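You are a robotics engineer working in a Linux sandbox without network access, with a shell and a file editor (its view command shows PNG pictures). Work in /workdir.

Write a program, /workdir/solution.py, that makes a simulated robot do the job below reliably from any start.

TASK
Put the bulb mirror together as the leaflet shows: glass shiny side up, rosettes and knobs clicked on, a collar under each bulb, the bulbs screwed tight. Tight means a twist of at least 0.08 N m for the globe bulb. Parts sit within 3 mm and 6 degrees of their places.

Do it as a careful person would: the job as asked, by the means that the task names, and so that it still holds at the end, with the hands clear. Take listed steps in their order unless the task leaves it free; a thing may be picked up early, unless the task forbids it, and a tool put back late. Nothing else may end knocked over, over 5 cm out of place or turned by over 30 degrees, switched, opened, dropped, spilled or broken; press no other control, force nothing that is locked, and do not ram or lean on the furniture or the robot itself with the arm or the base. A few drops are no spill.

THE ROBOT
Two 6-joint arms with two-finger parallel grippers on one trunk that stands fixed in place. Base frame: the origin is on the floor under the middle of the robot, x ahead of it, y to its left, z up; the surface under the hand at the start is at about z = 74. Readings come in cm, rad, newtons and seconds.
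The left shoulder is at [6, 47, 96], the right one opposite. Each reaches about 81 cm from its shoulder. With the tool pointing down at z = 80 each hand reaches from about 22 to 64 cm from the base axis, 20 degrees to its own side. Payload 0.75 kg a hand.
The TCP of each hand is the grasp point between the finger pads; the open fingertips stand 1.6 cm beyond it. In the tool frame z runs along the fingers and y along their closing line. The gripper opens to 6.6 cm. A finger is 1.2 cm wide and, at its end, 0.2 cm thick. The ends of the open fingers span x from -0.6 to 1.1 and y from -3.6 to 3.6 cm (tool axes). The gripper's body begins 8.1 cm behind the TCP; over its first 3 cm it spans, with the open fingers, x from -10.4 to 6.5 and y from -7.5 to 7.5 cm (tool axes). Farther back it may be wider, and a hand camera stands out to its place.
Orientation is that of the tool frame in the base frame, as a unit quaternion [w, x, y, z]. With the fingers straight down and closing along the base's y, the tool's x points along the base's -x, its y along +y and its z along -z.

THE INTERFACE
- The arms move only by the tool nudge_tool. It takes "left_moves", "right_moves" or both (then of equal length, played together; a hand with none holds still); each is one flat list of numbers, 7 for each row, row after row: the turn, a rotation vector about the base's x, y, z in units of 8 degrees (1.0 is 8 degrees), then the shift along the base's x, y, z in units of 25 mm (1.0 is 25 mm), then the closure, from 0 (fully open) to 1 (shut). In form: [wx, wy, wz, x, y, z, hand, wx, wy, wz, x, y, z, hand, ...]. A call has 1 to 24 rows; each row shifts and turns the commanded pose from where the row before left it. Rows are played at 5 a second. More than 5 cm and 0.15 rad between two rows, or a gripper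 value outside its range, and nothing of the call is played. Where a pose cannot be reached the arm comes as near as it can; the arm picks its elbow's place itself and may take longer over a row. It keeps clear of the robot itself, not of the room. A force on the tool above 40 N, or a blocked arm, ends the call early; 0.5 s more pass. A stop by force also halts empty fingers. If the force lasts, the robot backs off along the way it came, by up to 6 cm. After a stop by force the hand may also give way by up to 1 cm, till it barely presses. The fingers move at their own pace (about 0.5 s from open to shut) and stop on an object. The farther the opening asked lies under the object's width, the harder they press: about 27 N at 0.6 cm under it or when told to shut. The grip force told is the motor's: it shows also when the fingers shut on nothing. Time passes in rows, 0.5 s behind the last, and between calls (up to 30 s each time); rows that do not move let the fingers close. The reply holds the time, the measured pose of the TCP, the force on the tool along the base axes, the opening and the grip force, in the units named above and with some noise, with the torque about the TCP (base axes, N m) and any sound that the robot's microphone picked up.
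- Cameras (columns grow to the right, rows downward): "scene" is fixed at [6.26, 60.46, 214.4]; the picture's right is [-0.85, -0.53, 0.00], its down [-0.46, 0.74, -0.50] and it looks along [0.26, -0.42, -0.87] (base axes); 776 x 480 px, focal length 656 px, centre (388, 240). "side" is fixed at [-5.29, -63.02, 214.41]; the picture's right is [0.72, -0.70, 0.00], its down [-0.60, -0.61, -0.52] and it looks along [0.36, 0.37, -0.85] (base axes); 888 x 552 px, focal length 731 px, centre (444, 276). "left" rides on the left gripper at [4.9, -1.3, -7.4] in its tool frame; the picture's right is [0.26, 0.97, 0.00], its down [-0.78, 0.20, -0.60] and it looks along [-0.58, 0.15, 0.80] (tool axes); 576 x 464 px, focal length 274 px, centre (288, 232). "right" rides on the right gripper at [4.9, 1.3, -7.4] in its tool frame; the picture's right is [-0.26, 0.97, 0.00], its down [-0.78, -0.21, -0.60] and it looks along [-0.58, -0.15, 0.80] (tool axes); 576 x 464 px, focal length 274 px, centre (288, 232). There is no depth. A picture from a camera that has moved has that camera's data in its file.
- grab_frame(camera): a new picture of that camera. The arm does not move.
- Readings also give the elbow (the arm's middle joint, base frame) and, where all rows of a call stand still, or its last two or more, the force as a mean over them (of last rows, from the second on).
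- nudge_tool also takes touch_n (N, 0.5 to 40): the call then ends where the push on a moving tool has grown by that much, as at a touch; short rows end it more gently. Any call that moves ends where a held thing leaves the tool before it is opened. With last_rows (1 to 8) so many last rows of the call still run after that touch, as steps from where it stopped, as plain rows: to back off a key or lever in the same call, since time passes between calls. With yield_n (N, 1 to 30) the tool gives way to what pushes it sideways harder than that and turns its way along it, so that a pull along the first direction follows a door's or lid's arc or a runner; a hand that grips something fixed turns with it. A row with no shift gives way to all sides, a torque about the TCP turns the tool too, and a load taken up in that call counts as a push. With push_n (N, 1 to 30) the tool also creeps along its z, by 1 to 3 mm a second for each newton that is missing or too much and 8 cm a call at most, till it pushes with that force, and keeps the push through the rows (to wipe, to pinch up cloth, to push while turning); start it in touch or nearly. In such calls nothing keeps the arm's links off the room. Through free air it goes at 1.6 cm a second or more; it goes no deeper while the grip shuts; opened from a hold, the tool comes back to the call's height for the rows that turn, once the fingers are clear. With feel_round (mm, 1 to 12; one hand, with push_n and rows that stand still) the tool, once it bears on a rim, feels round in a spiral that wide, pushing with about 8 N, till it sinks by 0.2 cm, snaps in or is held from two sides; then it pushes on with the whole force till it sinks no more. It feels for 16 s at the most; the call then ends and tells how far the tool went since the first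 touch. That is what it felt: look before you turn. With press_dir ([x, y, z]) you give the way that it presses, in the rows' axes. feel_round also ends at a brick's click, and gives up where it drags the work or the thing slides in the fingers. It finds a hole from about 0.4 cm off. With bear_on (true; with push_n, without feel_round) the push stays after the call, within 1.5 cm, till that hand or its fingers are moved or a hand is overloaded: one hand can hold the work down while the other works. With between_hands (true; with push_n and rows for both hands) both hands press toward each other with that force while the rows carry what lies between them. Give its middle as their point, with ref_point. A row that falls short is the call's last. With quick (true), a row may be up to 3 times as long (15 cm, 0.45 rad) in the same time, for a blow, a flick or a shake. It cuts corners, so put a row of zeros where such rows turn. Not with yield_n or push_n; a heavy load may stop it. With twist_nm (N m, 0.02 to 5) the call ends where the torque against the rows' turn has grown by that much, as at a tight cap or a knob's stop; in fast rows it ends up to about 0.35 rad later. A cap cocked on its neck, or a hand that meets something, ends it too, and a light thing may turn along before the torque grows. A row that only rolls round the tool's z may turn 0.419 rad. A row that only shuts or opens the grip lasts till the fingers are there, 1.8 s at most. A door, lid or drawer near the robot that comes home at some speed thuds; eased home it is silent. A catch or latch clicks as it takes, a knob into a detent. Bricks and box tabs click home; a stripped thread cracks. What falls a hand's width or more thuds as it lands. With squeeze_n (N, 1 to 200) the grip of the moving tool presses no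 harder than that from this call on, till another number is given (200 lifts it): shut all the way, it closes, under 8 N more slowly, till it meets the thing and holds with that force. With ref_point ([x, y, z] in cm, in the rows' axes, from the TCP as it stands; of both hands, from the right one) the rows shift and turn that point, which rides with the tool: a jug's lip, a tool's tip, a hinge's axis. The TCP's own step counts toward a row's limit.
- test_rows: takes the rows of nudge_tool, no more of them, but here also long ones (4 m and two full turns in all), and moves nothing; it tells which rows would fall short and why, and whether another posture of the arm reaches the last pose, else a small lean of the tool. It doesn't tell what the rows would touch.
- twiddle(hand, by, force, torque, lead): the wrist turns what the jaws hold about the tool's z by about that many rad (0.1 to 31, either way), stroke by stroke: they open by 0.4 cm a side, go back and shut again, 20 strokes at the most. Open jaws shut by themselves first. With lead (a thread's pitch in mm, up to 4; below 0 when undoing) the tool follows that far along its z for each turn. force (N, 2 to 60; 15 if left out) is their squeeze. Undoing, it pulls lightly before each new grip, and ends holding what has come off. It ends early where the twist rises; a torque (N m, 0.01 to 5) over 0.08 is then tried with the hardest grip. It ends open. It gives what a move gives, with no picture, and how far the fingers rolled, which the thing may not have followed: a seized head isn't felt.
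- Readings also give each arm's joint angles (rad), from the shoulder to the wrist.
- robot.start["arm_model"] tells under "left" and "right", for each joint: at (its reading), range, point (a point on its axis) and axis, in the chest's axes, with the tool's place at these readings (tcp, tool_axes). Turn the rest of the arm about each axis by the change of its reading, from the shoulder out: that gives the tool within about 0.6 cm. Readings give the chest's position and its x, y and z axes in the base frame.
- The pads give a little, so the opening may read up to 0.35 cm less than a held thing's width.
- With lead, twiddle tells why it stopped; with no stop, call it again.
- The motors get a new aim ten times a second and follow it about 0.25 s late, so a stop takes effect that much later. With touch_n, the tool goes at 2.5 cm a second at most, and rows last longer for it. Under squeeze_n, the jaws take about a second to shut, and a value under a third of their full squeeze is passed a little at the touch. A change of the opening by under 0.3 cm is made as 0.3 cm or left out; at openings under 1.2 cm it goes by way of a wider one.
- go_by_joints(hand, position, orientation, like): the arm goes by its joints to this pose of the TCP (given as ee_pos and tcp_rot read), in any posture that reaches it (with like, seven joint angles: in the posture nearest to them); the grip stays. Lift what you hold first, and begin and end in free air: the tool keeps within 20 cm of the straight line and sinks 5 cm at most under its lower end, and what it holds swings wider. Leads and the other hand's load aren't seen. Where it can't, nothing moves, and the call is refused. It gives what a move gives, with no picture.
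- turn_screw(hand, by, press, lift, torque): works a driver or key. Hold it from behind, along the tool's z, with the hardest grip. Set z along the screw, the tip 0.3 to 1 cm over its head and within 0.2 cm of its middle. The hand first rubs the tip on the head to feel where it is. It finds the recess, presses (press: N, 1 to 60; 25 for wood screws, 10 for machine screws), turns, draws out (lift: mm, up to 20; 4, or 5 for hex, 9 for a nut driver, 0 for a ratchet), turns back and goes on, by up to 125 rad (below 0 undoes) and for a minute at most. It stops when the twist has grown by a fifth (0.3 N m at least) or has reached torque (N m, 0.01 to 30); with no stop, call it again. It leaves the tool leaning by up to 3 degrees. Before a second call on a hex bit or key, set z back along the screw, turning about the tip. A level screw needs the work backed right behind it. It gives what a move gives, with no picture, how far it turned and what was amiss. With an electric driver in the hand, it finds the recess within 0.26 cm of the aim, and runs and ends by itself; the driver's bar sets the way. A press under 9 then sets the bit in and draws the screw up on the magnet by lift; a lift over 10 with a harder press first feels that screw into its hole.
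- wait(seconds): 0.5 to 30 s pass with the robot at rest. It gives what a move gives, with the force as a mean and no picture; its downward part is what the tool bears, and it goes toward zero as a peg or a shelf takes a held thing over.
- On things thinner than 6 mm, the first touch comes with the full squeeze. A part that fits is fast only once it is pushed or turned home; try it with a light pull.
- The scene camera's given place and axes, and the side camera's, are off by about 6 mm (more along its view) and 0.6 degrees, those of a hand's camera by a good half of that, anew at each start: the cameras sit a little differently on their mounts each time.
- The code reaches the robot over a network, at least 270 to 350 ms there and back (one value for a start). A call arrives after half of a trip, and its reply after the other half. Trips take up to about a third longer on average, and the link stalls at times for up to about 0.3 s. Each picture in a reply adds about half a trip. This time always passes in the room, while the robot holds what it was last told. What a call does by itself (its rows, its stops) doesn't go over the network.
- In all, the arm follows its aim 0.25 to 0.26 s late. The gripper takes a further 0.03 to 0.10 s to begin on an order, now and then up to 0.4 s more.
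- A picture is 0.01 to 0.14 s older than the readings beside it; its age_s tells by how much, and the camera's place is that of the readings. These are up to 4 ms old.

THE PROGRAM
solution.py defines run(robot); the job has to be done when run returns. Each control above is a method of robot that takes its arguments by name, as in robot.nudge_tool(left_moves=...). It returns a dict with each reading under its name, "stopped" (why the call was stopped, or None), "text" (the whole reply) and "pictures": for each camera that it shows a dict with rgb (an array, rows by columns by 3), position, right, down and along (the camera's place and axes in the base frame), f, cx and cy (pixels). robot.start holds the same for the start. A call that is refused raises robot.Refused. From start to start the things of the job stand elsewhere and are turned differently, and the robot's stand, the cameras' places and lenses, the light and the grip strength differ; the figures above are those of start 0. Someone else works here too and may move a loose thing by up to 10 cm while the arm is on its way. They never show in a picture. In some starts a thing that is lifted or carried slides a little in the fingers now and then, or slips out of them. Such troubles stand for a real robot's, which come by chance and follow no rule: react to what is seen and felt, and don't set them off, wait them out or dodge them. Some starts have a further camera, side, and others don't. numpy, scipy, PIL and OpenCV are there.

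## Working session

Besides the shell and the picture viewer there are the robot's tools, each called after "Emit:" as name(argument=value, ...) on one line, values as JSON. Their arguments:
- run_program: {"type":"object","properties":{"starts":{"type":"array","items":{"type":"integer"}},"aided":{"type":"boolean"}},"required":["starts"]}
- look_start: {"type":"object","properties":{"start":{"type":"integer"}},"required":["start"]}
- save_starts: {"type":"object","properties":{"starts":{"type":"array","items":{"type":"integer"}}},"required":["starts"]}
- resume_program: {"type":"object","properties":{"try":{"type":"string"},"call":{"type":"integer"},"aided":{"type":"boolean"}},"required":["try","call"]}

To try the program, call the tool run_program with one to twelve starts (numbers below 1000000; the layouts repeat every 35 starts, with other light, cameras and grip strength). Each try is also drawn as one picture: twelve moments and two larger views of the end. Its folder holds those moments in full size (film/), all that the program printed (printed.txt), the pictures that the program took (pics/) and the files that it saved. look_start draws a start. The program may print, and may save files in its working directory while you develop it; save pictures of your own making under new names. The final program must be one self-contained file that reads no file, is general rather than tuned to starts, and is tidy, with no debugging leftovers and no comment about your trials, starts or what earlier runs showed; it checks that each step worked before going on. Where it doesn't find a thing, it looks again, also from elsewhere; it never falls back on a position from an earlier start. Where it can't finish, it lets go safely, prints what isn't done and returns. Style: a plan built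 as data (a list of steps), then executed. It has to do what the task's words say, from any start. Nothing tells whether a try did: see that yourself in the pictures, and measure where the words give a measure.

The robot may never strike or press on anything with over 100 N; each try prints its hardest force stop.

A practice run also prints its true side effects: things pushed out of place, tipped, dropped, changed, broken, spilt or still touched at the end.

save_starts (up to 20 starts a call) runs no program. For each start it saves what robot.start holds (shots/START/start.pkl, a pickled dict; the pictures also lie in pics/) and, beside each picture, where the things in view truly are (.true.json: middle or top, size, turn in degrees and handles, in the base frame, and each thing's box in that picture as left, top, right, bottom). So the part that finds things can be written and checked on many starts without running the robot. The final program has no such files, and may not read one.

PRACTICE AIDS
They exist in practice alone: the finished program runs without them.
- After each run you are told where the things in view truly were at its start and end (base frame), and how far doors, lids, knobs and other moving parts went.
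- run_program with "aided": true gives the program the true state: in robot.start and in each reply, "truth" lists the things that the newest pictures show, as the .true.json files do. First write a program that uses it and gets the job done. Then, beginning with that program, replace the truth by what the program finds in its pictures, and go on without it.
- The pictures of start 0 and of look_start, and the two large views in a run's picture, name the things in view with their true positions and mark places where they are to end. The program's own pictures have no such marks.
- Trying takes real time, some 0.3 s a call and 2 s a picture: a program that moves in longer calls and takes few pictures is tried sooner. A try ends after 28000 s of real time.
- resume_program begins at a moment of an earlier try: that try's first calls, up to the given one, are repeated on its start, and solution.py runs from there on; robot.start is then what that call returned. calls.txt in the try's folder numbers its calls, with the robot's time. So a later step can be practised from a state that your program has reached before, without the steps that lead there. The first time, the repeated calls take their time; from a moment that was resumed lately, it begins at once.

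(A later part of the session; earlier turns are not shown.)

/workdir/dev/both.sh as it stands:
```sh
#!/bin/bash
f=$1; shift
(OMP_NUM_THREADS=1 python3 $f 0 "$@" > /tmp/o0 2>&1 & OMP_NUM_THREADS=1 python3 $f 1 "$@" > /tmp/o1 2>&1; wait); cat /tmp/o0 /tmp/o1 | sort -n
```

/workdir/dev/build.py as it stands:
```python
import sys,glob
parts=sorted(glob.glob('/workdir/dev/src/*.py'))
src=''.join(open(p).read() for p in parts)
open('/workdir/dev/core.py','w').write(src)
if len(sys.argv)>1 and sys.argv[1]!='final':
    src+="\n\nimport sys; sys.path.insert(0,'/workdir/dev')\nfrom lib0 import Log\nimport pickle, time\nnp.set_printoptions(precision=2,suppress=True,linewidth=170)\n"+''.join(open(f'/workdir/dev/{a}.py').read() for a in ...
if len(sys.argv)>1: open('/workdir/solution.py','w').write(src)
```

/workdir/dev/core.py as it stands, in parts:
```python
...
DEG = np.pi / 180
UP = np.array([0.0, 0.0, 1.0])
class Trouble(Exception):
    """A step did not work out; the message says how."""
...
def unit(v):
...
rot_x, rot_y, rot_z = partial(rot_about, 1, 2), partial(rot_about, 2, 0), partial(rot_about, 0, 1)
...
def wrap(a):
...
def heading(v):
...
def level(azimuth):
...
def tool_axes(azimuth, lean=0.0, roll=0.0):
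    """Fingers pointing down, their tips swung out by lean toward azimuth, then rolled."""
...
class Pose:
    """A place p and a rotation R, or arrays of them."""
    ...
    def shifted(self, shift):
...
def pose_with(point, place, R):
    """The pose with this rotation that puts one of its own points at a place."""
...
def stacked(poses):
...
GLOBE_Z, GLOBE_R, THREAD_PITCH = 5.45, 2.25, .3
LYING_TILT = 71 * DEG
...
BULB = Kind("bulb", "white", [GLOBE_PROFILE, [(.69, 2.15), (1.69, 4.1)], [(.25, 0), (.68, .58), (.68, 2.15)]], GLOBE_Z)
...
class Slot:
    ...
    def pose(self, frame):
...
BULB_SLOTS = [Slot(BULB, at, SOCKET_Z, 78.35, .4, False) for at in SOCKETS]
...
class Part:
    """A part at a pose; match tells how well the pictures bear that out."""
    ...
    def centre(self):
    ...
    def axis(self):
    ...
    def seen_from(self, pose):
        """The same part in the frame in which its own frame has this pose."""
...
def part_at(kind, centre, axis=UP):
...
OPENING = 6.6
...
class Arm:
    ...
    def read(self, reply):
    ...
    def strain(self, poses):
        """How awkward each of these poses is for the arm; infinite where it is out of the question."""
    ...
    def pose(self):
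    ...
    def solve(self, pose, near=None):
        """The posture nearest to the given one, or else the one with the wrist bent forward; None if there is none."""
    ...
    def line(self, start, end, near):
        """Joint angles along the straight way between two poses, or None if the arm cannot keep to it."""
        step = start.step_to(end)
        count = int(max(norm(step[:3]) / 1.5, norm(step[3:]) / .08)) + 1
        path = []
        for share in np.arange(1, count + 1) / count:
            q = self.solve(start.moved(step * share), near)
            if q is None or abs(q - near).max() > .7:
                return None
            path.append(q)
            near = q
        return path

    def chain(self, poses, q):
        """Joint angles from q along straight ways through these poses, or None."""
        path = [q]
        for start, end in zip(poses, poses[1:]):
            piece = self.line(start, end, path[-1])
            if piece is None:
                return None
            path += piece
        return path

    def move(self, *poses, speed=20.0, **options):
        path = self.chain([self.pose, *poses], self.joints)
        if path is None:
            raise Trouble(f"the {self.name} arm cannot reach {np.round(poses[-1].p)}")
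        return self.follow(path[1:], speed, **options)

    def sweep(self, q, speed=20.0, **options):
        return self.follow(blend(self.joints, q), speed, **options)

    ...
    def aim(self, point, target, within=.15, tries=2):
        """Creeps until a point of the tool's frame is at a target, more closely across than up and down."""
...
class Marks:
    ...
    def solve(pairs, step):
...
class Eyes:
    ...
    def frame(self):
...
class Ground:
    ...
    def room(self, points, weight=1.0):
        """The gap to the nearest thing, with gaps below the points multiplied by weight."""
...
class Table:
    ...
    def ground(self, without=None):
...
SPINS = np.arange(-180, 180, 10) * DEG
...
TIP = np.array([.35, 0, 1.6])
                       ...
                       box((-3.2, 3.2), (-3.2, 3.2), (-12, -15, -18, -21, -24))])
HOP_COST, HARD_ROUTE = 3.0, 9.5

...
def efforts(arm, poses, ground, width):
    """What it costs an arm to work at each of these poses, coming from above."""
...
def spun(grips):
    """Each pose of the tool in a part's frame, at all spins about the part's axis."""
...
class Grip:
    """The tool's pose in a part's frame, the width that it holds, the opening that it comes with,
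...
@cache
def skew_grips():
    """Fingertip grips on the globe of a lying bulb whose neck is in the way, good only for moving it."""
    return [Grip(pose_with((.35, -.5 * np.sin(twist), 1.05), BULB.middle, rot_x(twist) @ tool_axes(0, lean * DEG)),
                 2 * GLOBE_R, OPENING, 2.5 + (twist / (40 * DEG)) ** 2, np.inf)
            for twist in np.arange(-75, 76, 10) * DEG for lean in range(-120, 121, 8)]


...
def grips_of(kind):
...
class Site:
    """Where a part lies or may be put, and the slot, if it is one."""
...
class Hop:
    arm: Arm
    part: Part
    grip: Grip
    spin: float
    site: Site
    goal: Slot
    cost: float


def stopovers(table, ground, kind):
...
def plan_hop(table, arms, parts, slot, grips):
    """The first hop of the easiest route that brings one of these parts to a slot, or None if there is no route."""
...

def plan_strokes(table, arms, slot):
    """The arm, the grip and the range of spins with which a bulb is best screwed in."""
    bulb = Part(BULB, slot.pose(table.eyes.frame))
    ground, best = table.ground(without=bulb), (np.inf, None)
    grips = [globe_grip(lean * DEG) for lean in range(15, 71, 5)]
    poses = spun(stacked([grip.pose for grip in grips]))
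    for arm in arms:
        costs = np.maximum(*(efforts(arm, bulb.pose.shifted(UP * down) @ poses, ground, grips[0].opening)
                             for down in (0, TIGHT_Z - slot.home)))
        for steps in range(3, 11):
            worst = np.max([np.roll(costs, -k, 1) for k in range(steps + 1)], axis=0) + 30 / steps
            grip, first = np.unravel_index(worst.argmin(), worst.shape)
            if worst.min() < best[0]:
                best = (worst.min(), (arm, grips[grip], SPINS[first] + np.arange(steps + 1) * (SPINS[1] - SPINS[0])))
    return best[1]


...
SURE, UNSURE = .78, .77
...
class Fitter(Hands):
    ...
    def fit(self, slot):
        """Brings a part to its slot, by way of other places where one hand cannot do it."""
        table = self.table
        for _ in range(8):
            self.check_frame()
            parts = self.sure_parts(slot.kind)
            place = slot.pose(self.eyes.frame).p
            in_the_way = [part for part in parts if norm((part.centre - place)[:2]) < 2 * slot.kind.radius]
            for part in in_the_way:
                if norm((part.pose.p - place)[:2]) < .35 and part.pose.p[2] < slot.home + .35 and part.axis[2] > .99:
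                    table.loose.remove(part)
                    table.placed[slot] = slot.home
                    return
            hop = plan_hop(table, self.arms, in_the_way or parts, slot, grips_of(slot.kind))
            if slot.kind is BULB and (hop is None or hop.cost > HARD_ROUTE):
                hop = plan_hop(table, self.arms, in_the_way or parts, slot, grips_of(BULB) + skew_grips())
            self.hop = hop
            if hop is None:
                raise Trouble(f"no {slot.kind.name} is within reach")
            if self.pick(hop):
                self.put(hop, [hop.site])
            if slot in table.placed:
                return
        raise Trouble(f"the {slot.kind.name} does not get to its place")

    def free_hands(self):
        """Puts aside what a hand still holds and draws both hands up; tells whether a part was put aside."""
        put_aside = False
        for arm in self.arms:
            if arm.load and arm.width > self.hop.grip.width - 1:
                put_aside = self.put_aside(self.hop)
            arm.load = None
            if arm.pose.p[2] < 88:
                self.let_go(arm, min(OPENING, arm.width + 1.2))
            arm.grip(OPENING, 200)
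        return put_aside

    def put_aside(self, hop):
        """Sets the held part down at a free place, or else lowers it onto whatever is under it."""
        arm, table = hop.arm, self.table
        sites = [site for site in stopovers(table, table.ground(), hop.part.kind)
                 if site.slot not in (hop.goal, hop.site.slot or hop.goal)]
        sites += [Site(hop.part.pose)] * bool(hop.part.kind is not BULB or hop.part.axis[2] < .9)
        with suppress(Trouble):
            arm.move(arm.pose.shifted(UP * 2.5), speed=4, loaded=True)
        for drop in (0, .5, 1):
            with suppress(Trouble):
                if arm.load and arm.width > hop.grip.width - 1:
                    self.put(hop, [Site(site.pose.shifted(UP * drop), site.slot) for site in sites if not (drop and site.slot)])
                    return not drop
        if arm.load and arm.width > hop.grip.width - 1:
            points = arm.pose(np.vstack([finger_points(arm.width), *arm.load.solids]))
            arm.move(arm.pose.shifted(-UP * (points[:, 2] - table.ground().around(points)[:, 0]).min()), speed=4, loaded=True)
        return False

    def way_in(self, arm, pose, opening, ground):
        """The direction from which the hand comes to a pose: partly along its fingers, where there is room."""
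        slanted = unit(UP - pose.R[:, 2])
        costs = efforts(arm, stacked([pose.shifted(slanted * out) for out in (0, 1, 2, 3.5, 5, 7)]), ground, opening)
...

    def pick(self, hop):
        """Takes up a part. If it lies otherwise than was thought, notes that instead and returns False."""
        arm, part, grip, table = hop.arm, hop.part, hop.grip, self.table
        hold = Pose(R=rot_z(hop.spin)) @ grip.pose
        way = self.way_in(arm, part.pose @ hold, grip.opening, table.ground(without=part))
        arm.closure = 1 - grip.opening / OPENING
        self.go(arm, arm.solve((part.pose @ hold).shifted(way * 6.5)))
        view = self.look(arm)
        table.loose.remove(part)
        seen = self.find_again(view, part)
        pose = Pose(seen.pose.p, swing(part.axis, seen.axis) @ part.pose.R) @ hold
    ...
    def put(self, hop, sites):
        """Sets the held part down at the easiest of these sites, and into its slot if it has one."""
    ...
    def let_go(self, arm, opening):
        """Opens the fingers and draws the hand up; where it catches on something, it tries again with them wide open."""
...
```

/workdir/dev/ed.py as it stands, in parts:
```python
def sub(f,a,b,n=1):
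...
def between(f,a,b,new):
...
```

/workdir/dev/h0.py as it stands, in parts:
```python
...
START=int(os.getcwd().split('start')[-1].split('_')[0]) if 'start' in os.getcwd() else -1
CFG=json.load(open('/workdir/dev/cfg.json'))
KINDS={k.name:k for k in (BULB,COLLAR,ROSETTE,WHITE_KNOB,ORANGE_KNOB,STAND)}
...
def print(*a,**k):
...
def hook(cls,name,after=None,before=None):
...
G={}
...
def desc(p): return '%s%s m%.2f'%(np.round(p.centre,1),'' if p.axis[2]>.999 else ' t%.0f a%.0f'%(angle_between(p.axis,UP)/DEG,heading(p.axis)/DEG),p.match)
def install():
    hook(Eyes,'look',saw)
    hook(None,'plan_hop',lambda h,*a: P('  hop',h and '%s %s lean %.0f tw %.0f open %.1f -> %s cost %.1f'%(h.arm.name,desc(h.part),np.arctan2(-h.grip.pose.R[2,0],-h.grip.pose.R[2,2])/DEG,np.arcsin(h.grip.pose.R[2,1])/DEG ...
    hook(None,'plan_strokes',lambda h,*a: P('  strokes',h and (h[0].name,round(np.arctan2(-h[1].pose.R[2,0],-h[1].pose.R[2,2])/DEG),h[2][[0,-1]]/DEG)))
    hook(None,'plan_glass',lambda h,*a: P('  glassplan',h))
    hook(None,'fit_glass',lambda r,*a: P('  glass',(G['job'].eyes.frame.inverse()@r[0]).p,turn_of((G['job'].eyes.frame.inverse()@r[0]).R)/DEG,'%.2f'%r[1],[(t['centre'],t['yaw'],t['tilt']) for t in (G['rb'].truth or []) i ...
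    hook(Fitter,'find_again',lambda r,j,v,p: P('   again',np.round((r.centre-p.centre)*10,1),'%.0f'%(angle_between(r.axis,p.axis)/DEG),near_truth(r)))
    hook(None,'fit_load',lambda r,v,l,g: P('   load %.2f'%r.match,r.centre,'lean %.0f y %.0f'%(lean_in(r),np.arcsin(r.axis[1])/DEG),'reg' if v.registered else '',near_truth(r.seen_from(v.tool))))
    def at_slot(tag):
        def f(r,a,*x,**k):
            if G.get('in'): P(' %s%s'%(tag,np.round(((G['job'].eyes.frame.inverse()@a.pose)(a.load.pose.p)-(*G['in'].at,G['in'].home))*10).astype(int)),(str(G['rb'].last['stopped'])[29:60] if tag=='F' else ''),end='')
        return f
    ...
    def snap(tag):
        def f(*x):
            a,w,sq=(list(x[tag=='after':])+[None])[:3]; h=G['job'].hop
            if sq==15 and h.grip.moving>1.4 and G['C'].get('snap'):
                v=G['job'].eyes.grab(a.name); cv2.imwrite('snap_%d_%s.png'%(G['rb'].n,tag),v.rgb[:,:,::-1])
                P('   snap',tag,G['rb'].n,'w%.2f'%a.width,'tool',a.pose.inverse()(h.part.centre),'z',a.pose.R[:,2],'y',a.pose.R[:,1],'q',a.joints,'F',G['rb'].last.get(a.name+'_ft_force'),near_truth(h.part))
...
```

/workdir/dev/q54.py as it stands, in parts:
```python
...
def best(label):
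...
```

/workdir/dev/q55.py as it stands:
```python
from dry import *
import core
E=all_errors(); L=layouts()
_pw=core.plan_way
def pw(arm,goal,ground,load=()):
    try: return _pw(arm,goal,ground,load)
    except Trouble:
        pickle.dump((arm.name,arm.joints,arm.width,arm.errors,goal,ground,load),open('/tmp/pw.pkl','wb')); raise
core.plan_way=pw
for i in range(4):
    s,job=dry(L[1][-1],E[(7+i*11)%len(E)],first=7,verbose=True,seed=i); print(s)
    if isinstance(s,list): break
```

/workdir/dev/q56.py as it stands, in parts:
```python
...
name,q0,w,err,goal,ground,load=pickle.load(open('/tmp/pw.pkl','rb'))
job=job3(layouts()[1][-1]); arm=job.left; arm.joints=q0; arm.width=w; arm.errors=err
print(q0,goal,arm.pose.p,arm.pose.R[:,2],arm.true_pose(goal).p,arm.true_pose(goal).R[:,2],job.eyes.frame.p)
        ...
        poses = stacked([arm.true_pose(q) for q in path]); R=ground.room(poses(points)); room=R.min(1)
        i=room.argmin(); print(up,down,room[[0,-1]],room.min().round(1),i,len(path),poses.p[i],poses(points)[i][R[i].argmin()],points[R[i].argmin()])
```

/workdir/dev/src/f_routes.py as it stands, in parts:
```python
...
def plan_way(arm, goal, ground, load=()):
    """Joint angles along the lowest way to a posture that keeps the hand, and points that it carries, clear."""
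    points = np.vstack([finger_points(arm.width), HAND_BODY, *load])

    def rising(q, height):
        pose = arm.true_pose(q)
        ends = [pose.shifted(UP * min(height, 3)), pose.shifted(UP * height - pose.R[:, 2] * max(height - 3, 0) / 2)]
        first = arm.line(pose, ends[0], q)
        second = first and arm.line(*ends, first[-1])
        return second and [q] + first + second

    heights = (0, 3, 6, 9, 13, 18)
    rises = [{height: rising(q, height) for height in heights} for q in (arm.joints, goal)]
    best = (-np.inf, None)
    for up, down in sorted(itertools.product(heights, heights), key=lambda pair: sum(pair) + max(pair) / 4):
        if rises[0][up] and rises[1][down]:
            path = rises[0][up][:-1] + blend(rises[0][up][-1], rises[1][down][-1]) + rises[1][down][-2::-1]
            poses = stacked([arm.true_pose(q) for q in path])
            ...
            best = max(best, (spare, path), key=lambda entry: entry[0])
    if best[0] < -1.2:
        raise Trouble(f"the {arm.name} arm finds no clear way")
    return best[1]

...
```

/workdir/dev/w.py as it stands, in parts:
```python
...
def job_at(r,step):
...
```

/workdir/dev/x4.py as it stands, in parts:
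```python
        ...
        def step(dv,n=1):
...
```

```bash
cd /workdir/dev; cat /tmp/o0 /tmp/o1 | sort -n | cut -c1-220; cat > q57.py <<'E'
from q50 import *
for r in ('47_108','47_143','47_178','47_213'):
    job=job_at(r,31); T=job.table; arm=job.right
    c=job.eyes.frame.p+[70.65-47.5,-12.3-8.7,76.3]
    T.loose=[p for p in T.loose if p.kind is not BULB]; g=T.ground()
    az,le,ro=np.meshgrid(np.arange(0,61,3)*DEG,np.arange(40,61,1.5)*DEG,np.arange(-70,71,4)*DEG,indexing='ij')
    R=tool_axes(az,le,ro)
    print(r,c,arm.limits[1],arm.errors[:3],arm.errors[9:12])
    for depth in (1.05,.7,.35,0):
        P=Pose(c-R@np.array([.35,0,depth]),R); cs=efforts(arm,P,g,5.7); i=np.unravel_index(cs.argmin(),cs.shape)
        print('  ',depth,'%.1f'%cs.min(),'strain %.1f'%arm.strain(P[i]),np.round([az[i]/DEG,le[i]/DEG,ro[i]/DEG]),np.isfinite(cs).sum(),arm.solve(P[i]))
E
python3 q57.py
```

```text
0 43_105 white knob(-12, :left arm finds no clear way<travel<go<carry hops 27 hard [] 100s
1 43_106  hops 23 hard [] 89s
2 46_702  hops 27 hard [] 151s
3 46_703  hops 27 hard [] 131s
4 43_109  hops 25 hard [] 112s
5 43_110  hops 24 hard [] 105s
6 46_216  hops 26 hard [] 100s
7 43_112  hops 23 hard [] 89s
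8 41_43  hops 23 hard [] 103s
9 31_44  hops 25 hard [] 112s
10 46_185  hops 25 hard [] 97s
11 42_81  hops 28 hard [('bul', 76, -31, 19), ('bul', 76, -31, 16), ('bul', 75, -22, 14)] 90s
12 30_47  hops 26 hard [] 123s
13 31_48  hops 24 hard [] 101s
14 40_49  hops 25 hard [] 84s
15 30_50  hops 27 hard [] 120s
16 43_121  hops 27 hard [('bul', 55, -21, 14)] 76s
17 43_122 lacks bulb 0s
18 40_53  hops 22 hard [] 57s
19 42_54  hops 27 hard [] 76s
20 46_195  hops 25 hard [] 73s
21 46_196  hops 25 hard [] 65s
23 43_128  hops 25 hard [] 84s
47_108 [ 71.2  -12.52  76.3 ] [-1.82  1.22] [-0.02 -0.    0.01] [ 0.02 -0.45  0.13]
   1.05 10.2 strain 6.4 [ 33.  52. -30.] 18 [ 0.5   1.2   0.78  0.25  0.29 -0.87]
   0.7 inf strain inf [  0.  40. -70.] 0 None
   0.35 inf strain inf [  0.  40. -70.] 0 None
   0 inf strain inf [  0.  40. -70.] 0 None
47_143 [ 71.2  -12.66  76.3 ] [-1.82  1.22] [-0.02 -0.    0.  ] [-0.03 -0.47  0.17]
   1.05 10.3 strain 6.4 [ 33.  52. -30.] 21 [ 0.49  1.2   0.78  0.25  0.29 -0.88]
   0.7 inf strain inf [  0.  40. -70.] 0 None
   0.35 inf strain inf [  0.  40. -70.] 0 None
   0 inf strain inf [  0.  40. -70.] 0 None
47_178 [ 70.9 -12.4  76.3] [-1.82  1.22] [-0.02 -0.    0.  ] [-0.04 -0.48  0.21]
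   1.05 9.3 strain 6.0 [ 30.  50. -38.] 46 [ 0.52  1.2   0.77  0.02  0.31 -0.74]
   0.7 inf strain inf [  0.  40. -70.] 0 None
   0.35 inf strain inf [  0.  40. -70.] 0 None
   0 inf strain inf [  0.  40. -70.] 0 None
47_213 [ 71.39 -12.59  76.3 ] [-1.82  1.22] [-0.02  0.    0.  ] [-0.05 -0.44  0.23]
   1.05 34.2 strain 7.4 [27. 54. 50.] 1 [ 0.51  1.2   0.8  -0.15  0.23  0.98]
   0.7 inf strain inf [  0.  40. -70.] 0 None
   0.35 inf strain inf [  0.  40. -70.] 0 None
   0 inf strain inf [  0.  40. -70.] 0 None
```

```bash
cd /workdir/runs; for s in 108 143 178 213; do echo == $s; grep -A2 "snap after" 047_start$s/detail.txt | cut -c1-130 ; done; grep -h -A1 "again" 047_start1[04]*/detail.txt | grep load | head -14; cat /tmp/o0 /tmp/o1 | sort -n | tail -n +22 | cut -c1-220
```

```text
== 108
   snap after 238 w4.36 tool [ 0.22 -0.06  0.88] z [ 0.38 -0.32 -0.87] y [-0.13  0.91 -0.39] q [ 0.38  1.08  0.84 -0.6   1.04  0.4
   load 0.61 [0.2  0.04 1.08] lean 74 y 26   truth[-3 -1  2] t70
   load 0.67 [0.24 0.05 1.  ] lean 73 y 26   truth[-3  0  2] t70
--
   snap after 363 w4.41 tool [ 0.54 -0.25  0.82] z [ 0.65  0.37 -0.67] y [-0.73  0.54 -0.41] q [ 0.52  1.22  0.71 -0.    0.39 -0.6
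   load 0.74 [0.11 0.08 1.31] lean 29 y 46   truth[-3 -4  0] t72
   load 0.71 [0.09 0.07 1.35] lean 25 y 45   truth[-3 -1  2] t68
== 143
   snap after 232 w4.37 tool [ 0.48 -0.35  1.16] z [ 0.46 -0.4  -0.8 ] y [ 0.1   0.91 -0.4 ] q [ 0.42  1.08  0.89 -0.78  1.    0.7
   load 0.00 [0.68 0.03 1.02] lean 81 y 36   truth[-7  0  3] t70
   load 0.48 [0.73 0.04 0.97] lean 80 y 35   truth[-4 -1  4] t64
== 178
   snap after 229 w4.35 tool [ 0.31 -0.34  0.89] z [ 0.39 -0.31 -0.87] y [-0.14  0.91 -0.38] q [ 0.38  1.08  0.84 -0.59  1.02  0.4
   load 0.00 [0.38 0.02 0.99] lean 81 y 25   truth[-5 -2  2] t70
   load 0.59 [0.46 0.04 0.91] lean 75 y 29   truth[-4 -1  2] t65
--
   snap after 353 w4.35 tool [0.33 0.1  0.89] z [ 0.6   0.37 -0.71] y [-0.71  0.65 -0.27] q [ 0.36  1.2   0.7   0.25  0.52 -0.81] 
   load 0.87 [0.32 0.04 1.28] lean -32 y -15   truth[-3 -2  0] t72
   load 0.90 [0.34 0.04 1.28] lean -32 y -15   truth[-3  1  1] t70
== 213
   snap after 229 w4.36 tool [ 0.73 -0.24  0.93] z [ 0.44 -0.29 -0.85] y [-0.14  0.91 -0.38] q [ 0.38  1.04  0.92 -0.64  0.93  0.4
   load 0.58 [ 0.45 -0.01  1.24] lean 75 y 26   truth[-4 -2  1] t69
   load 0.53 [ 0.4  -0.02  1.32] lean 77 y 26   truth[-3  0  0] t72
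--
   snap after 326 w4.46 tool [ 0.43 -0.28  0.7 ] z [ 0.65  0.38 -0.66] y [-0.74  0.54 -0.4 ] q [ 0.51  1.21  0.72  0.04  0.38 -0.6
   load 0.62 [-0.22  0.01  1.46] lean 38 y 47   truth[-3 -3  1] t72
   load 0.61 [-0.16  0.03  1.42] lean 30 y 47   truth[-3  0  2] t66
   load 0.75 [0.35 0.04 0.18] lean 32 y 0 reg  truth[-2  0  0] t2
   load 0.73 [ 0.35 -0.01  0.08] lean 33 y 1 reg  truth[-2  1  0] t1
   load 0.74 [0.43 0.04 0.09] lean 34 y -0 reg  truth[-2 -1  0] t0
   load 0.68 [0.24 0.05 0.24] lean 49 y 1   truth[-2  0  1] t74
   load 0.74 [0.19 0.01 0.08] lean 31 y -0 reg  truth[-2  2  1] t3
   load 0.79 [0.21 0.05 0.25] lean 27 y -13   truth[-3 -1  1] t68
   load 0.64 [0.19 0.05 0.26] lean 42 y 1   truth[-3  0  2] t68
   load 0.71 [0.38 0.01 0.09] lean 32 y -0 reg  truth[-1  1  0] t3
   load 0.62 [0.23 0.06 0.13] lean 40 y 0   truth[-4  0  2] t70
   load 0.77 [0.28 0.03 0.16] lean 34 y 1 reg  truth[-3 -1  1] t0
   load 0.65 [ 0.34 -0.02  0.16] lean 32 y -0 reg  truth[-1  1  1] t2
   load 0.65 [0.32 0.03 0.18] lean 34 y -1 reg  truth[-2 -1  1] t1
   load 0.73 [0.07 0.04 0.41] lean 48 y 0 reg  truth[-2 -1  1] t73
   load 0.70 [ 0.32 -0.01  0.19] lean 32 y 0 reg  truth[-2  1  0] t3
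21 46_196  hops 25 hard [] 65s
22 41_57  hops 27 hard [('bul', 67, -15, 15), ('bul', 73, -20, 18)] 88s
23 43_128  hops 25 hard [] 84s
24 46_199 lacks bulb 0s
25 41_60  hops 25 hard [] 68s
27 46_202 lacks orange knob 0s
```

```bash
cd /workdir/dev; cp -r src src_bak6; cat src/i_glass.py | sed -n '/^class Assembler/,$p' | tail -50; sed -n '/^def settle_on/,/^def [a-z_]*(/p;/^def find_parts/,/^def distinct/p' src/c_vision2.py; cat /tmp/o0 /tmp/o1 | sort -n | tail -n +25 | cut -c1-220
```

```text
        bites = np.array([.3, 2.0])
        bite = np.interp(arm.width + .03, wedge_opening(bites, swung, LOWERING_TILTS[6]), bites)
        above, *poses = lowering_poses(frame, swung, roll, bite)
        arm.move(*poses[7:-1], speed=4, loaded=True)
        arm.closure = 1 - GLASS_OPENING / OPENING
        arm.move(poses[-1], speed=1.5, squeeze_n=200, loaded=True)
        self.table.loose_glass = frame @ GLASS_HOME
        self.eyes.doubt_frame(.15)
        low = arm.pose.shifted(UP * (PLATE_Z + .2 - arm.pose(finger_points(arm.width))[:, 2].min()))
        arm.move(low, speed=2)
        arm.move(low.shifted(-frame.R[:, 0] * 2.0), speed=2)
        arm.move(arm.pose.shifted(UP * 2.5 + frame.R[:, 0] * .2), arm.pose.shifted(UP * 12 + frame.R[:, 0] * 2), speed=10)
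        self.park(arm)

    def seat_glass(self):
        """Looks whether the glass lies down between its walls, and pushes in any edge that does not."""
        for _ in range(5):
            views = self.look_round(FRAME_LOOKS)
            home = self.eyes.frame @ GLASS_HOME
            guesses = [home.shifted((x, y, z)) for x, y, z in ((0, 0, 0), (.4, 0, .2), (-.4, 0, .2), (0, .4, .2), (0, -.4, .2))]
            self.table.loose_glass, share = fit_glass(views, guesses + [self.table.glass], (.4, .4, .25, .02, .02, .03))
            if share < .45:
                self.table.loose_glass = None
                raise Trouble("the glass is not on the frame")
            corners = (home.inverse() @ self.table.glass)(np.array(CORNERS) @ np.eye(2, 3) * GLASS_HALF)
            if corners[:, 2].max() < .2 and abs(corners[:, :2]).max() < GLASS_HALF + .3:
                self.table.glass_seated = True
                return
            corner, axis = np.unravel_index(abs(corners[:, :2]).argmax(), (4, 2))
            outward = np.eye(3)[axis] * CORNERS[corner][axis]
            beside = np.eye(3)[1 - axis] * corners[corner, 1 - axis] * .45
            self.push_edge(home(outward * GLASS_HALF + beside), home.R @ outward, abs(corners[corner, axis]) - GLASS_HALF)
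        raise Trouble("the glass does not settle into its seats")

    def push_edge(self, edge, outward, excess):
        """With the shut fingers, pushes the edge of the glass in to where it belongs."""
        poses = pose_with(TIP, edge * (1, 1, 0) + UP * (PLATE_Z + .7), DOWNWARD)
        points = poses(finger_points(0))
        reach = np.where(points[..., 2] < WALL_Z + .7, (edge - points) @ outward, -np.inf).max(1)
        ends = poses.shifted((reach - .2)[:, None] * outward)
        starts = ends.shifted(outward * (excess + 1.0))
        arm, best = self.easiest(starts, 0, 3 * reach)
        arm.closure = 1
        self.go(arm, arm.solve(starts[best].shifted(UP * 4)))
        arm.move(starts[best], speed=4)
        arm.move(ends[best], speed=1.5, loaded=True)
        arm.aim(TIP, ends[best](TIP), within=.12, tries=1)
        self.eyes.doubt_frame(.1)
        arm.move(starts[best], starts[best].shifted(UP * 4), speed=5)
        arm.grip(OPENING)
def settle_on(views, kind, centre, frame):
    """The best fit of a part near this centre."""
    if kind is not BULB:
        fits = [fit_part(views, part_at(kind, centre), tilt=.02 if kind is STAND else .25)]
        if kind is not STAND and .3 < fits[0].match < .95:
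            fits += [fit_part(views, part_at(kind, fits[0].centre, UP + level(azimuth * DEG) * .45), tilt=.25)
                     for azimuth in range(0, 360, 90)]
        return max(fits, key=lambda part: part.match - .06 * (part is not fits[0]))
    globe = fit_part(views, part_at(GLOBE, centre), shift=1.0, tilt=.01, reaches=(.6, .3))
    upright = globe.centre[2] > resting_heights(frame, globe.centre)[1] - 1.4
    return max((fit_part(views, part_at(kind, globe.centre, axis), shift=.3, tilt=.02 if upright else .2)
                for axis in ([UP] if upright else bulb_axes(views, globe.centre))), key=lambda part: part.match)


def find_parts(views, kind, frame, low, high, most=8):
def find_parts(views, kind, frame, low, high, most=8):
    """The parts of a kind that the pictures show between two corners on the table, best match first."""
    cell = .4
    xs, ys = np.arange(low[0], high[0], cell), np.arange(low[1], high[1], cell)
    grid = np.stack(np.meshgrid(xs, ys, indexing="ij"), -1) @ np.eye(2, 3)
    floor, upright = resting_heights(frame, grid)
    peaks = []
    for heights in (floor + GLOBE_R, upright) if kind is BULB else (floor + kind.middle[2],):
        centres = grid + UP * heights[..., None]
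        votes = np.vstack([roundness(views, kind, rows.reshape(-1, 3)).reshape(rows.shape[:2])
                           for rows in np.array_split(centres, len(centres) // 60 + 1)]).astype(np.float32)
        tops = (votes >= cv2.dilate(votes, np.ones((7, 7)))) & (votes > .22)
        peaks += zip(votes[tops], centres[tops])
    parts = []
    for _, centre in sorted(peaks, key=lambda peak: -peak[0])[:2 * most + 2]:
        if all(norm(centre - part.centre) > kind.radius for part in parts if part.match > .6):
            parts.append(settle_on(views, kind, centre, frame))
    return distinct([part for part in parts if part.match > .3])


def distinct(parts):
24 46_199 lacks bulb 0s
25 41_60  hops 25 hard [] 68s
27 46_202 lacks orange knob 0s
29 43_134  hops 29 hard [('bul', 76, -28, 32)] 77s
```

```bash
cd /workdir/dev; cat > p54.py <<'E'
from ed import *
sub('f_routes',"HOP_COST, HARD_ROUTE = 3.0, 9.5","HOP_COST, HARD_ROUTE, HARDEST_ROUTE = 3.0, 9.5, 13.5")
sub('f_routes','''def skew_grips():
    """Fingertip grips on the globe of a lying bulb whose neck is in the way, good only for moving it."""
    return [Grip(pose_with((.35, -.5 * np.sin(twist), 1.05), BULB.middle,''','''def skew_grips(ahead=1.05):
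    """Fingertip grips on a lying bulb's globe, whose middle is so far ahead of the TCP; good only for moving it."""
    return [Grip(pose_with((.35, -.5 * np.sin(twist), ahead), BULB.middle,''')
sub('f_routes','''def plan_strokes(''','''def rolled(bulb, angle):
    """A lying bulb after it has rolled round by an angle, as a cone does."""
    apex = bulb.centre - unit(bulb.axis * (1, 1, 0)) * GLOBE_R * np.tan(LYING_TILT)
    return bulb.seen_from(pose_with(apex, apex, rot_z(angle)))


def plan_roll(table, arms, bulb, slot):
    """A hop that rolls a lying bulb between the open fingertips to where it is gripped best, or None."""
    rest, cages = copy.copy(table), skew_grips(2.0)
    rest.loose = [part for part in table.loose if part is not bulb]
    ground = rest.ground()
    arcs = [[rolled(bulb, way * angle * DEG) for angle in (20, 35, 50, 65)] for way in (1, -1)]
    ends = [end for arc in arcs
            for end in itertools.takewhile(lambda end: ground.room(np.vstack(end.solids) + UP * .6).min() > 0, arc)]
    onward = plan_hop(rest, arms, ends, slot, grips_of(BULB) + skew_grips())
    if onward is None:
        return None
    poses = bulb.pose @ spun(stacked([cage.pose for cage in cages]))
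    costs = np.maximum(*(efforts(onward.arm, poses.shifted(end.centre - bulb.centre), ground, OPENING)
                         for end in (bulb, onward.part)))
    costs += 12 * (1 - abs(poses.R[..., 1] @ unit(np.cross(UP, bulb.axis)))) + [[cage.moving] for cage in cages]
    cage, spin = np.unravel_index(costs.argmin(), costs.shape)
    hop = Hop(onward.arm, bulb, cages[cage], SPINS[spin], Site(onward.part.pose), slot, onward.cost + HOP_COST)
    return hop if np.isfinite(costs.min()) else None


def plan_strokes(''')
sub('h_parts','''            hop = plan_hop(table, self.arms, in_the_way or parts, slot, grips_of(slot.kind))
            if slot.kind is BULB and (hop is None or hop.cost > HARD_ROUTE):
                hop = plan_hop(table, self.arms, in_the_way or parts, slot, grips_of(BULB) + skew_grips())
            self.hop = hop
            if hop is None:
                raise Trouble(f"no {slot.kind.name} is within reach")
            if self.pick(hop):
                self.put(hop, [hop.site])
''','''            self.hop = hop = self.next_hop(in_the_way or parts, slot)
            if hop.rolling:
                self.roll(hop)
            elif self.pick(hop):
                self.put(hop, [hop.site])
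''')
sub('h_parts','''    def free_hands(self):''','''    def next_hop(self, parts, slot):
        """The first hop of the easiest route; the harder that is for a bulb, the more means are thought of."""
        table, arms = self.table, self.arms

        def cost(hop):
            return hop.cost if hop else np.inf

        hop = plan_hop(table, arms, parts, slot, grips_of(slot.kind))
        if slot.kind is BULB and cost(hop) > HARD_ROUTE:
            hop = plan_hop(table, arms, parts, slot, grips_of(BULB) + skew_grips())
        if slot.kind is BULB and cost(hop) > HARDEST_ROUTE:
            hop = min([hop] + [plan_roll(table, arms, part, slot) for part in parts if part.axis[2] < .6], key=cost)
        if hop is None:
            raise Trouble(f"no {slot.kind.name} is within reach")
        return hop

    def free_hands(self):''')
sub('h_parts','''    def pick(self, hop):
        """Takes up a part. If it lies otherwise than was thought, notes that instead and returns False."""
''','''    def reach_round(self, hop):
        """Brings the open fingers round a part and gives it as seen. If it lies otherwise than was thought, only notes that."""
''')
sub('h_parts','''            return False
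        arm.move(pose.shifted(way * 1.5), speed=10)
        arm.move(pose, speed=4)
        arm.aim(TIP, pose(TIP), within=.14, tries=2)
        arm.grip(0, 15''','''            return None
        arm.move(pose.shifted(way * 1.5), speed=10)
        arm.move(pose, speed=4)
        arm.aim(TIP, pose(TIP), within=.14, tries=2)
        return seen

    def roll(self, hop):
        """Rolls a lying bulb to the hop's site, with the fingertips loosely round its globe."""
        arm, angle = hop.arm, wrap(heading(hop.site.pose.R[:, 2]) - heading(hop.part.axis))
        if bulb := self.reach_round(hop):
            arm.grip(2 * GLOBE_R + .8)
            arc = [rolled(bulb, angle * share) for share in (.25, .5, .75, 1)]
            arm.move(*(arm.pose.shifted(step.centre - bulb.centre) for step in arc), speed=1.5, loaded=True)
            self.let_go(arm, OPENING)
            self.table.loose.append(Part(BULB, arc[-1].pose, UNSURE))

    def pick(self, hop):
        """Takes up a part, and tells whether it was where it was thought to be."""
        arm, part, grip, table = hop.arm, hop.part, hop.grip, self.table
        seen = self.reach_round(hop)
        if seen is None:
            return False
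        arm.grip(0, 15''')
sub('f_routes','''    goal: Slot
    cost: float
''','''    goal: Slot
    cost: float
    rolling: bool = False
''')
sub('f_routes',"slot, onward.cost + HOP_COST)","slot, onward.cost + HOP_COST, True)")
E
cat ed.py; PYTHONPATH=. python3 p54.py; cp core.py /tmp/core_old.py; cat /tmp/o0 /tmp/o1 | sort -n | tail -n +28 | cut -c1-220; pgrep -f dry.py
```

```text
def sub(f,a,b,n=1):
    p='/workdir/dev/'+(f if f=='h0.py' else 'src/'+f); s=open(p).read(); assert a in s,(f,a); open(p,'w').write(s.replace(a,b) if n==0 else s.replace(a,b,n))
def between(f,a,b,new):
    p='/workdir/dev/src/'+f; s=open(p).read(); i=s.index(a); j=s.index(b,i) if b else len(s); open(p,'w').write(s[:i]+new+s[j:])
29 43_134  hops 29 hard [('bul', 76, -28, 32)] 77s
13219
13222
13224
13226Traceback (most recent call last):
  File "/workdir/dev/p54.py", line 2, in <module>
    sub('f_routes',"HOP_COST, HARD_ROUTE = 3.0, 9.5","HOP_COST, HARD_ROUTE, HARDEST_ROUTE = 3.0, 9.5, 13.5")
    ~~~^^^^^^^^^^^^^^^^^^^^^^^^^^^^^^^^^^^^^^^^^^^^^^^^^^^^^^^^^^^^^^^^^^^^^^^^^^^^^^^^^^^^^^^^^^^^^^^^^^^^^
  File "/workdir/dev/ed.py", line 2, in sub
    p='/workdir/dev/'+(f if f=='h0.py' else 'src/'+f); s=open(p).read(); assert a in s,(f,a); open(p,'w').write(s.replace(a,b) if n==0 else s.replace(a,b,n))
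                                                         ~~~~^^^
FileNotFoundError: [Errno 2] No such file or directory: '/workdir/dev/src/f_routes'
```

```bash
cd /workdir/dev; sed -i "s/'f_routes'/'f_routes.py'/;s/'h_parts'/'h_parts.py'/" p54.py; PYTHONPATH=. python3 p54.py; python3 build.py; cat > q58.py <<'E'
from q50 import *
def d(h): return h and '%s a%.0f -> %s a%.0f cost %.1f'%(h.part.centre.round(1),heading(h.part.axis)/DEG,h.site.pose(BULB.middle).round(1),heading(h.site.pose.R[:,2])/DEG,h.cost)
for r in ('47_108','47_143','47_178','47_213')[int(sys.argv[1])::2]:
    job=job_at(r,31); T=job.table; arm=job.right
    c=job.eyes.frame.p+[70.65-47.5,-12.3-8.7,76.3]
    far=part_at(BULB,c,level(159*DEG)*np.sin(LYING_TILT)+UP*np.cos(LYING_TILT))
    T.loose=[p for p in T.loose if p.kind is not BULB]+[far]
    t=time.time(); h=plan_roll(T,job.arms,far,BULB_SLOTS[5]); print(r,d(h),time.time()-t)
    if h:
        P=far.pose@Pose(R=rot_z(h.spin))@h.grip.pose; print(r,'  z',P.R[:,2],'y',P.R[:,1],efforts(arm,stacked([P]),T.ground(without=far),OPENING),arm.strain(P),arm.solve(P))
E
./both.sh q58.py
```

```text
26 43_131  hops 30 hard [('bul', 55, -45, 14)] 115s
47_108   z [ 0.64  0.3  -0.7 ] y [0.02 0.91 0.42] [6.21] 4.575838946931591 [ 0.53  1.2   0.69 -0.17  0.48  0.78]
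47_108 [ 71.2 -12.5  76.3] a159 -> [ 72.6 -19.4  76.3] a-136 cost 13.8 10.455030679702759
47_143   z [ 0.64  0.3  -0.7 ] y [0.02 0.91 0.42] [6.18] 4.545873395591171 [ 0.53  1.2   0.69 -0.17  0.48  0.78]
47_143 [ 71.2 -12.7  76.3] a159 -> [ 72.6 -19.5  76.3] a-136 cost 13.8 8.770956039428711
47_178   z [ 0.64  0.3  -0.7 ] y [0.02 0.91 0.42] [5.8] 4.170239260577599 [ 0.53  1.19  0.71 -0.18  0.47  0.79]
47_178 [ 70.9 -12.4  76.3] a159 -> [ 70.7 -16.3  76.3] a-166 cost 12.8 10.409234046936035
47_213   z [ 0.64  0.4  -0.65] y [0.23 0.72 0.66] [9.01] 4.356469559403655 [0.49 1.18 0.78 0.13 0.35 0.83]
47_213 [ 71.4 -12.6  76.3] a159 -> [ 72.8 -19.5  76.3] a-136 cost 14.1 8.933524370193481
```

```bash
cd /workdir/dev; cat /tmp/dry1.txt | cut -c1-200 | tail -12;  cat /tmp/o0 /tmp/o1 | strings | grep -v "^47" | sort -n | cut -c1-200; pgrep -f dry.py; sed -i 's/^for i in range(4):/K=int(sys.argv[1])\nfor i in range(4):/;s/L\[1\]\[-1\],E\[(7+i\*11)%len(E)\]/L[K][-1],E[(K*7+11+K+i*5)%len(E)]/' q55.py; timeout 500 python3 q55.py 0 2>&1 | tail -1; sed -i 's/layouts()\[1\]/layouts()[int(sys.argv[1])]/' q56.py; python3 q56.py 0
```

```text
13219
13222
13224
13226
['white knob(-12, :left arm finds no clear way<pw<travel<go']
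[-0.38  1.06  0.71 -0.25  1.27 -0.07] [-1.3   1.03  0.95  0.88  0.6  -1.22] [60.92 20.45 80.07] [ 0.03 -0.24 -0.97] [ 32.97 -17.26  81.95] [ 0.59 -0.49 -0.64] [45.3 -5.2  0. ]
[[0, 3, 6, 9], [0, 3, 6, 9, 13, 18]]
0 0 [1.41 1.5 ] -9.0 9 28 [56.62  8.84 78.75] [57.23  9.52 75.98] [0.44 0.78 2.78]
0 3 [1.41 1.5 ] -8.1 8 28 [56.73  9.11 79.73] [57.33  9.48 76.86] [0.36 0.54 2.88]
0 6 [1.41 1.5 ] -7.1 7 29 [56.9  10.14 80.82] [57.22  9.68 77.9 ] [ 0.31 -0.27  2.94]
0 9 [1.41 1.5 ] -6.1 6 31 [57.21 11.22 81.67] [57.12 10.28 78.9 ] [ 0.44 -0.78  2.78]
0 13 [1.41 1.5 ] -4.8 6 35 [56.83 10.83 83.09] [56.71  9.87 80.34] [ 0.44 -0.78  2.78]
0 18 [1.41 1.5 ] -3.6 29 39 [ 31.09 -15.68  93.44] [ 13.37  -4.99 106.42] [  3.2  -3.2 -24. ]
3 0 [1.41 1.5 ] -6.9 11 29 [56.53  8.31 80.72] [57.09  9.24 78.05] [0.56 0.99 2.65]
3 3 [1.41 1.5 ] -5.9 10 30 [56.86  9.15 81.77] [57.45  9.25 78.85] [0.31 0.27 2.94]
3 6 [1.41 1.5 ] -4.9 9 31 [56.99 10.19 82.95] [57.32  9.72 80.03] [ 0.31 -0.27  2.94]
3 9 [1.41 1.5 ] -3.8 9 33 [56.31  9.41 84.24] [56.77  9.18 81.3 ] [0.29 0.   2.96]
3 13 [1.41 1.5 ] -2.8 26 37 [ 30.92 -15.54  94.2 ] [ 13.2   -4.85 107.17] [  3.2  -3.2 -24. ]
3 18 [1.41 1.5 ] -3.6 31 41 [ 31.09 -15.68  93.44] [ 13.37  -4.99 106.42] [  3.2  -3.2 -24. ]
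6 0 [1.41 1.5 ] -3.9 13 31 [56.88  8.52 83.62] [57.52  9.23 80.85] [0.44 0.78 2.78]
6 3 [1.41 1.5 ] -2.9 13 32 [56.35  7.65 84.62] [56.82  8.77 82.06] [0.69 1.16 2.49]
6 6 [1.41 1.5 ] -1.8 12 33 [56.36  8.66 86.07] [56.87  9.54 83.37] [0.56 0.99 2.65]
6 9 [1.41 1.5 ] -0.7 11 35 [56.49  9.7  87.34] [56.86  9.22 84.42] [ 0.31 -0.27  2.94]
6 13 [1.41 1.5 ] -2.8 28 39 [ 30.92 -15.54  94.2 ] [ 13.2   -4.85 107.17] [  3.2  -3.2 -24. ]
6 18 [1.41 1.5 ] -3.6 33 43 [ 31.09 -15.68  93.44] [ 13.37  -4.99 106.42] [  3.2  -3.2 -24. ]
9 0 [1.41 1.5 ] -0.8 17 34 [56.65  6.9  86.09] [56.53  8.44 83.94] [1.19 1.4  1.89]
9 3 [1.41 1.5 ] 0.0 16 35 [56.84  7.72 87.47] [56.89  9.14 85.16] [1.02 1.37 2.1 ]
9 6 [1.41 1.5 ] 1.0 15 36 [56.79  8.75 89.06] [57.37  8.58 86.14] [0.29 0.   2.96]
9 9 [1.41 1.5 ] 0.0 28 38 [ 31.21 -15.79  92.88] [ 13.5   -5.1  105.85] [  3.2  -3.2 -24. ]
9 13 [1.41 1.5 ] -2.8 31 42 [ 30.92 -15.54  94.2 ] [ 13.2   -4.85 107.17] [  3.2  -3.2 -24. ]
9 18 [1.41 1.5 ] -3.6 36 46 [ 31.09 -15.68  93.44] [ 13.37  -4.99 106.42] [  3.2  -3.2 -24. ]bash: strings: command not found
```

```bash
cd /workdir/dev; cat > p55.py <<'E'
from ed import *
between('f_routes.py',"        ends = [pose.shifted(UP * min(height, 3))","    heights = (0, 3, 6",'''        low, high = pose.shifted(UP * min(height, 3)), pose.shifted(UP * height - pose.R[:, 2] * max(height - 3, 0) / 2)
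        inward = unit((arm.shoulder - pose.p) * (1, 1, 0))
        return next(filter(None, (arm.chain([pose, low, high.shifted(inward * back)], q) for back in (0, 3, 7))), None)

''')
E
PYTHONPATH=. python3 p55.py; python3 build.py; sleep 120; cat /tmp/o0 /tmp/o1 | tr -d '\0' | grep -v "^47" | sort -n | cut -c1-200; pgrep -f dry.py; timeout 400 python3 q55.py 0 2>&1 | tail -4
```

```text
26 43_131  hops 30 hard [('bul', 55, -45, 14)] 115s
28 42_63  hops 29 hard [('bul', 72, -21, 15), ('bul', 72, -21, 14)] 123s
30 46_205  hops 29 hard [('bul', 64, -16, 30)] 82s
31 43_136  hops 23 hard [] 94s
33 46_208  hops 25 hard [] 108s
13219
13222
13224
  File "/workdir/dev/core.py", line 1726, in plan_way
    raise Trouble(f"the {arm.name} arm finds no clear way")
core.Trouble: the left arm finds no clear way
['white knob(-12, :left arm finds no clear way<pw<travel<go']
```

```bash
cd /workdir/dev; python3 - <<'E'
s=open('q56.py').read()
i=s.index('    ends = ['); j=s.index('H=(')
s=s[:i]+'''    low, high = pose.shifted(UP * min(height, 3)), pose.shifted(UP * height - pose.R[:, 2] * max(height - 3, 0) / 2)
    inward = unit((arm.shoulder - pose.p) * (1, 1, 0))
    return next(filter(None, (arm.chain([pose, low, high.shifted(inward * back)], q) for back in (0, 3, 7))), None)
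'''+s[j:]
s=s.replace("i=room.argmin(); print(","i=room.argmin(); room.min()>-1 and print(")
open('q56.py','w').write(s)
E
python3 q56.py 0;  cat /tmp/o0 /tmp/o1 | tr -d '\0' | grep -v "^47" | sort -n | cut -c1-200 | tail -3
```

```text
[-0.38  1.06  0.71 -0.25  1.27 -0.07] [-1.3   1.03  0.95  0.88  0.6  -1.22] [60.92 20.45 80.07] [ 0.03 -0.24 -0.97] [ 32.97 -17.26  81.95] [ 0.59 -0.49 -0.64] [45.3 -5.2  0. ]
[[0, 3, 6, 9, 13, 18], [0, 3, 6, 9, 13, 18]]
6 9 [1.41 1.5 ] -0.7 11 35 [56.49  9.7  87.34] [56.86  9.22 84.42] [ 0.31 -0.27  2.94]
9 0 [1.41 1.5 ] -0.8 17 34 [56.65  6.9  86.09] [56.53  8.44 83.94] [1.19 1.4  1.89]
9 3 [1.41 1.5 ] 0.0 16 35 [56.84  7.72 87.47] [56.89  9.14 85.16] [1.02 1.37 2.1 ]
9 6 [1.41 1.5 ] 1.0 15 36 [56.79  8.75 89.06] [57.37  8.58 86.14] [0.29 0.   2.96]
9 9 [1.41 1.5 ] 0.0 28 38 [ 31.21 -15.79  92.88] [ 13.5   -5.1  105.85] [  3.2  -3.2 -24. ]
13 0 [1.41 1.5 ] 0.2 35 39 [ 35.66 -15.71  82.56] [ 37.58 -16.14  80.4 ] [0.44 0.78 2.78]
13 3 [1.41 1.5 ] 1.0 34 40 [ 35.68 -15.62  85.41] [ 37.32 -16.81  83.23] [0.29 0.   2.96]
13 6 [1.41 1.5 ] 1.0 34 41 [ 32.09 -16.53  88.91] [ 14.38  -5.84 101.89] [  3.2  -3.2 -24. ]
13 9 [1.41 1.5 ] 0.0 33 43 [ 31.21 -15.79  92.88] [ 13.5   -5.1  105.85] [  3.2  -3.2 -24. ]
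18 0 [1.41 1.5 ] 0.5 40 44 [ 35.75 -15.63  82.95] [ 37.4  -16.81  80.78] [0.29 0.   2.96]
18 3 [1.41 1.5 ] 1.0 39 45 [ 35.76 -15.52  85.81] [ 37.41 -16.7   83.62] [0.29 0.   2.96]
18 6 [1.41 1.5 ] 1.0 39 46 [ 32.09 -16.53  88.91] [ 14.38  -5.84 101.89] [  3.2  -3.2 -24. ]
18 9 [1.41 1.5 ] 0.0 38 48 [ 31.21 -15.79  92.88] [ 13.5   -5.1  105.85] [  3.2  -3.2 -24. ]
31 43_136  hops 23 hard [] 94s
32 46_207  hops 25 hard [] 68s
33 46_208  hops 25 hard [] 108s
```

```bash
cd /workdir/dev; pkill -f dry.py; python3 - <<'E'
from ed import *
sub('f_routes.py',"if best[0] < -1.2:","if best[0] < -1.25:")
sub('h0.py',"""    hook(None,'plan_strokes',""","""    hook(None,'plan_roll',lambda h,*a: P('  roll',h and '%s -> a%.0f cost %.1f'%(desc(h.part),heading(h.site.pose.R[:,2])/DEG,h.cost)))
    hook(Fitter,'roll',lambda r,j,h: P('  ROLLED',desc(j.table.loose[-1]),'@%d'%G['rb'].n))
    hook(None,'plan_strokes',""")
sub('h0.py',"if sq==15 and h.grip.moving>1.4 and","if (sq==15 and h.grip.moving>2.4 or h and h.rolling and sys._getframe(2).f_code.co_name in ('roll','let_go')) and")
import json
json.dump({"*":{"tries":5,"snap":1,"skip":list(range(4,21))+list(range(22,33,2)),"last":32}},open('cfg.json','w'))
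E
python3 build.py h0; python3 build.py
```

```text
(no output)
```

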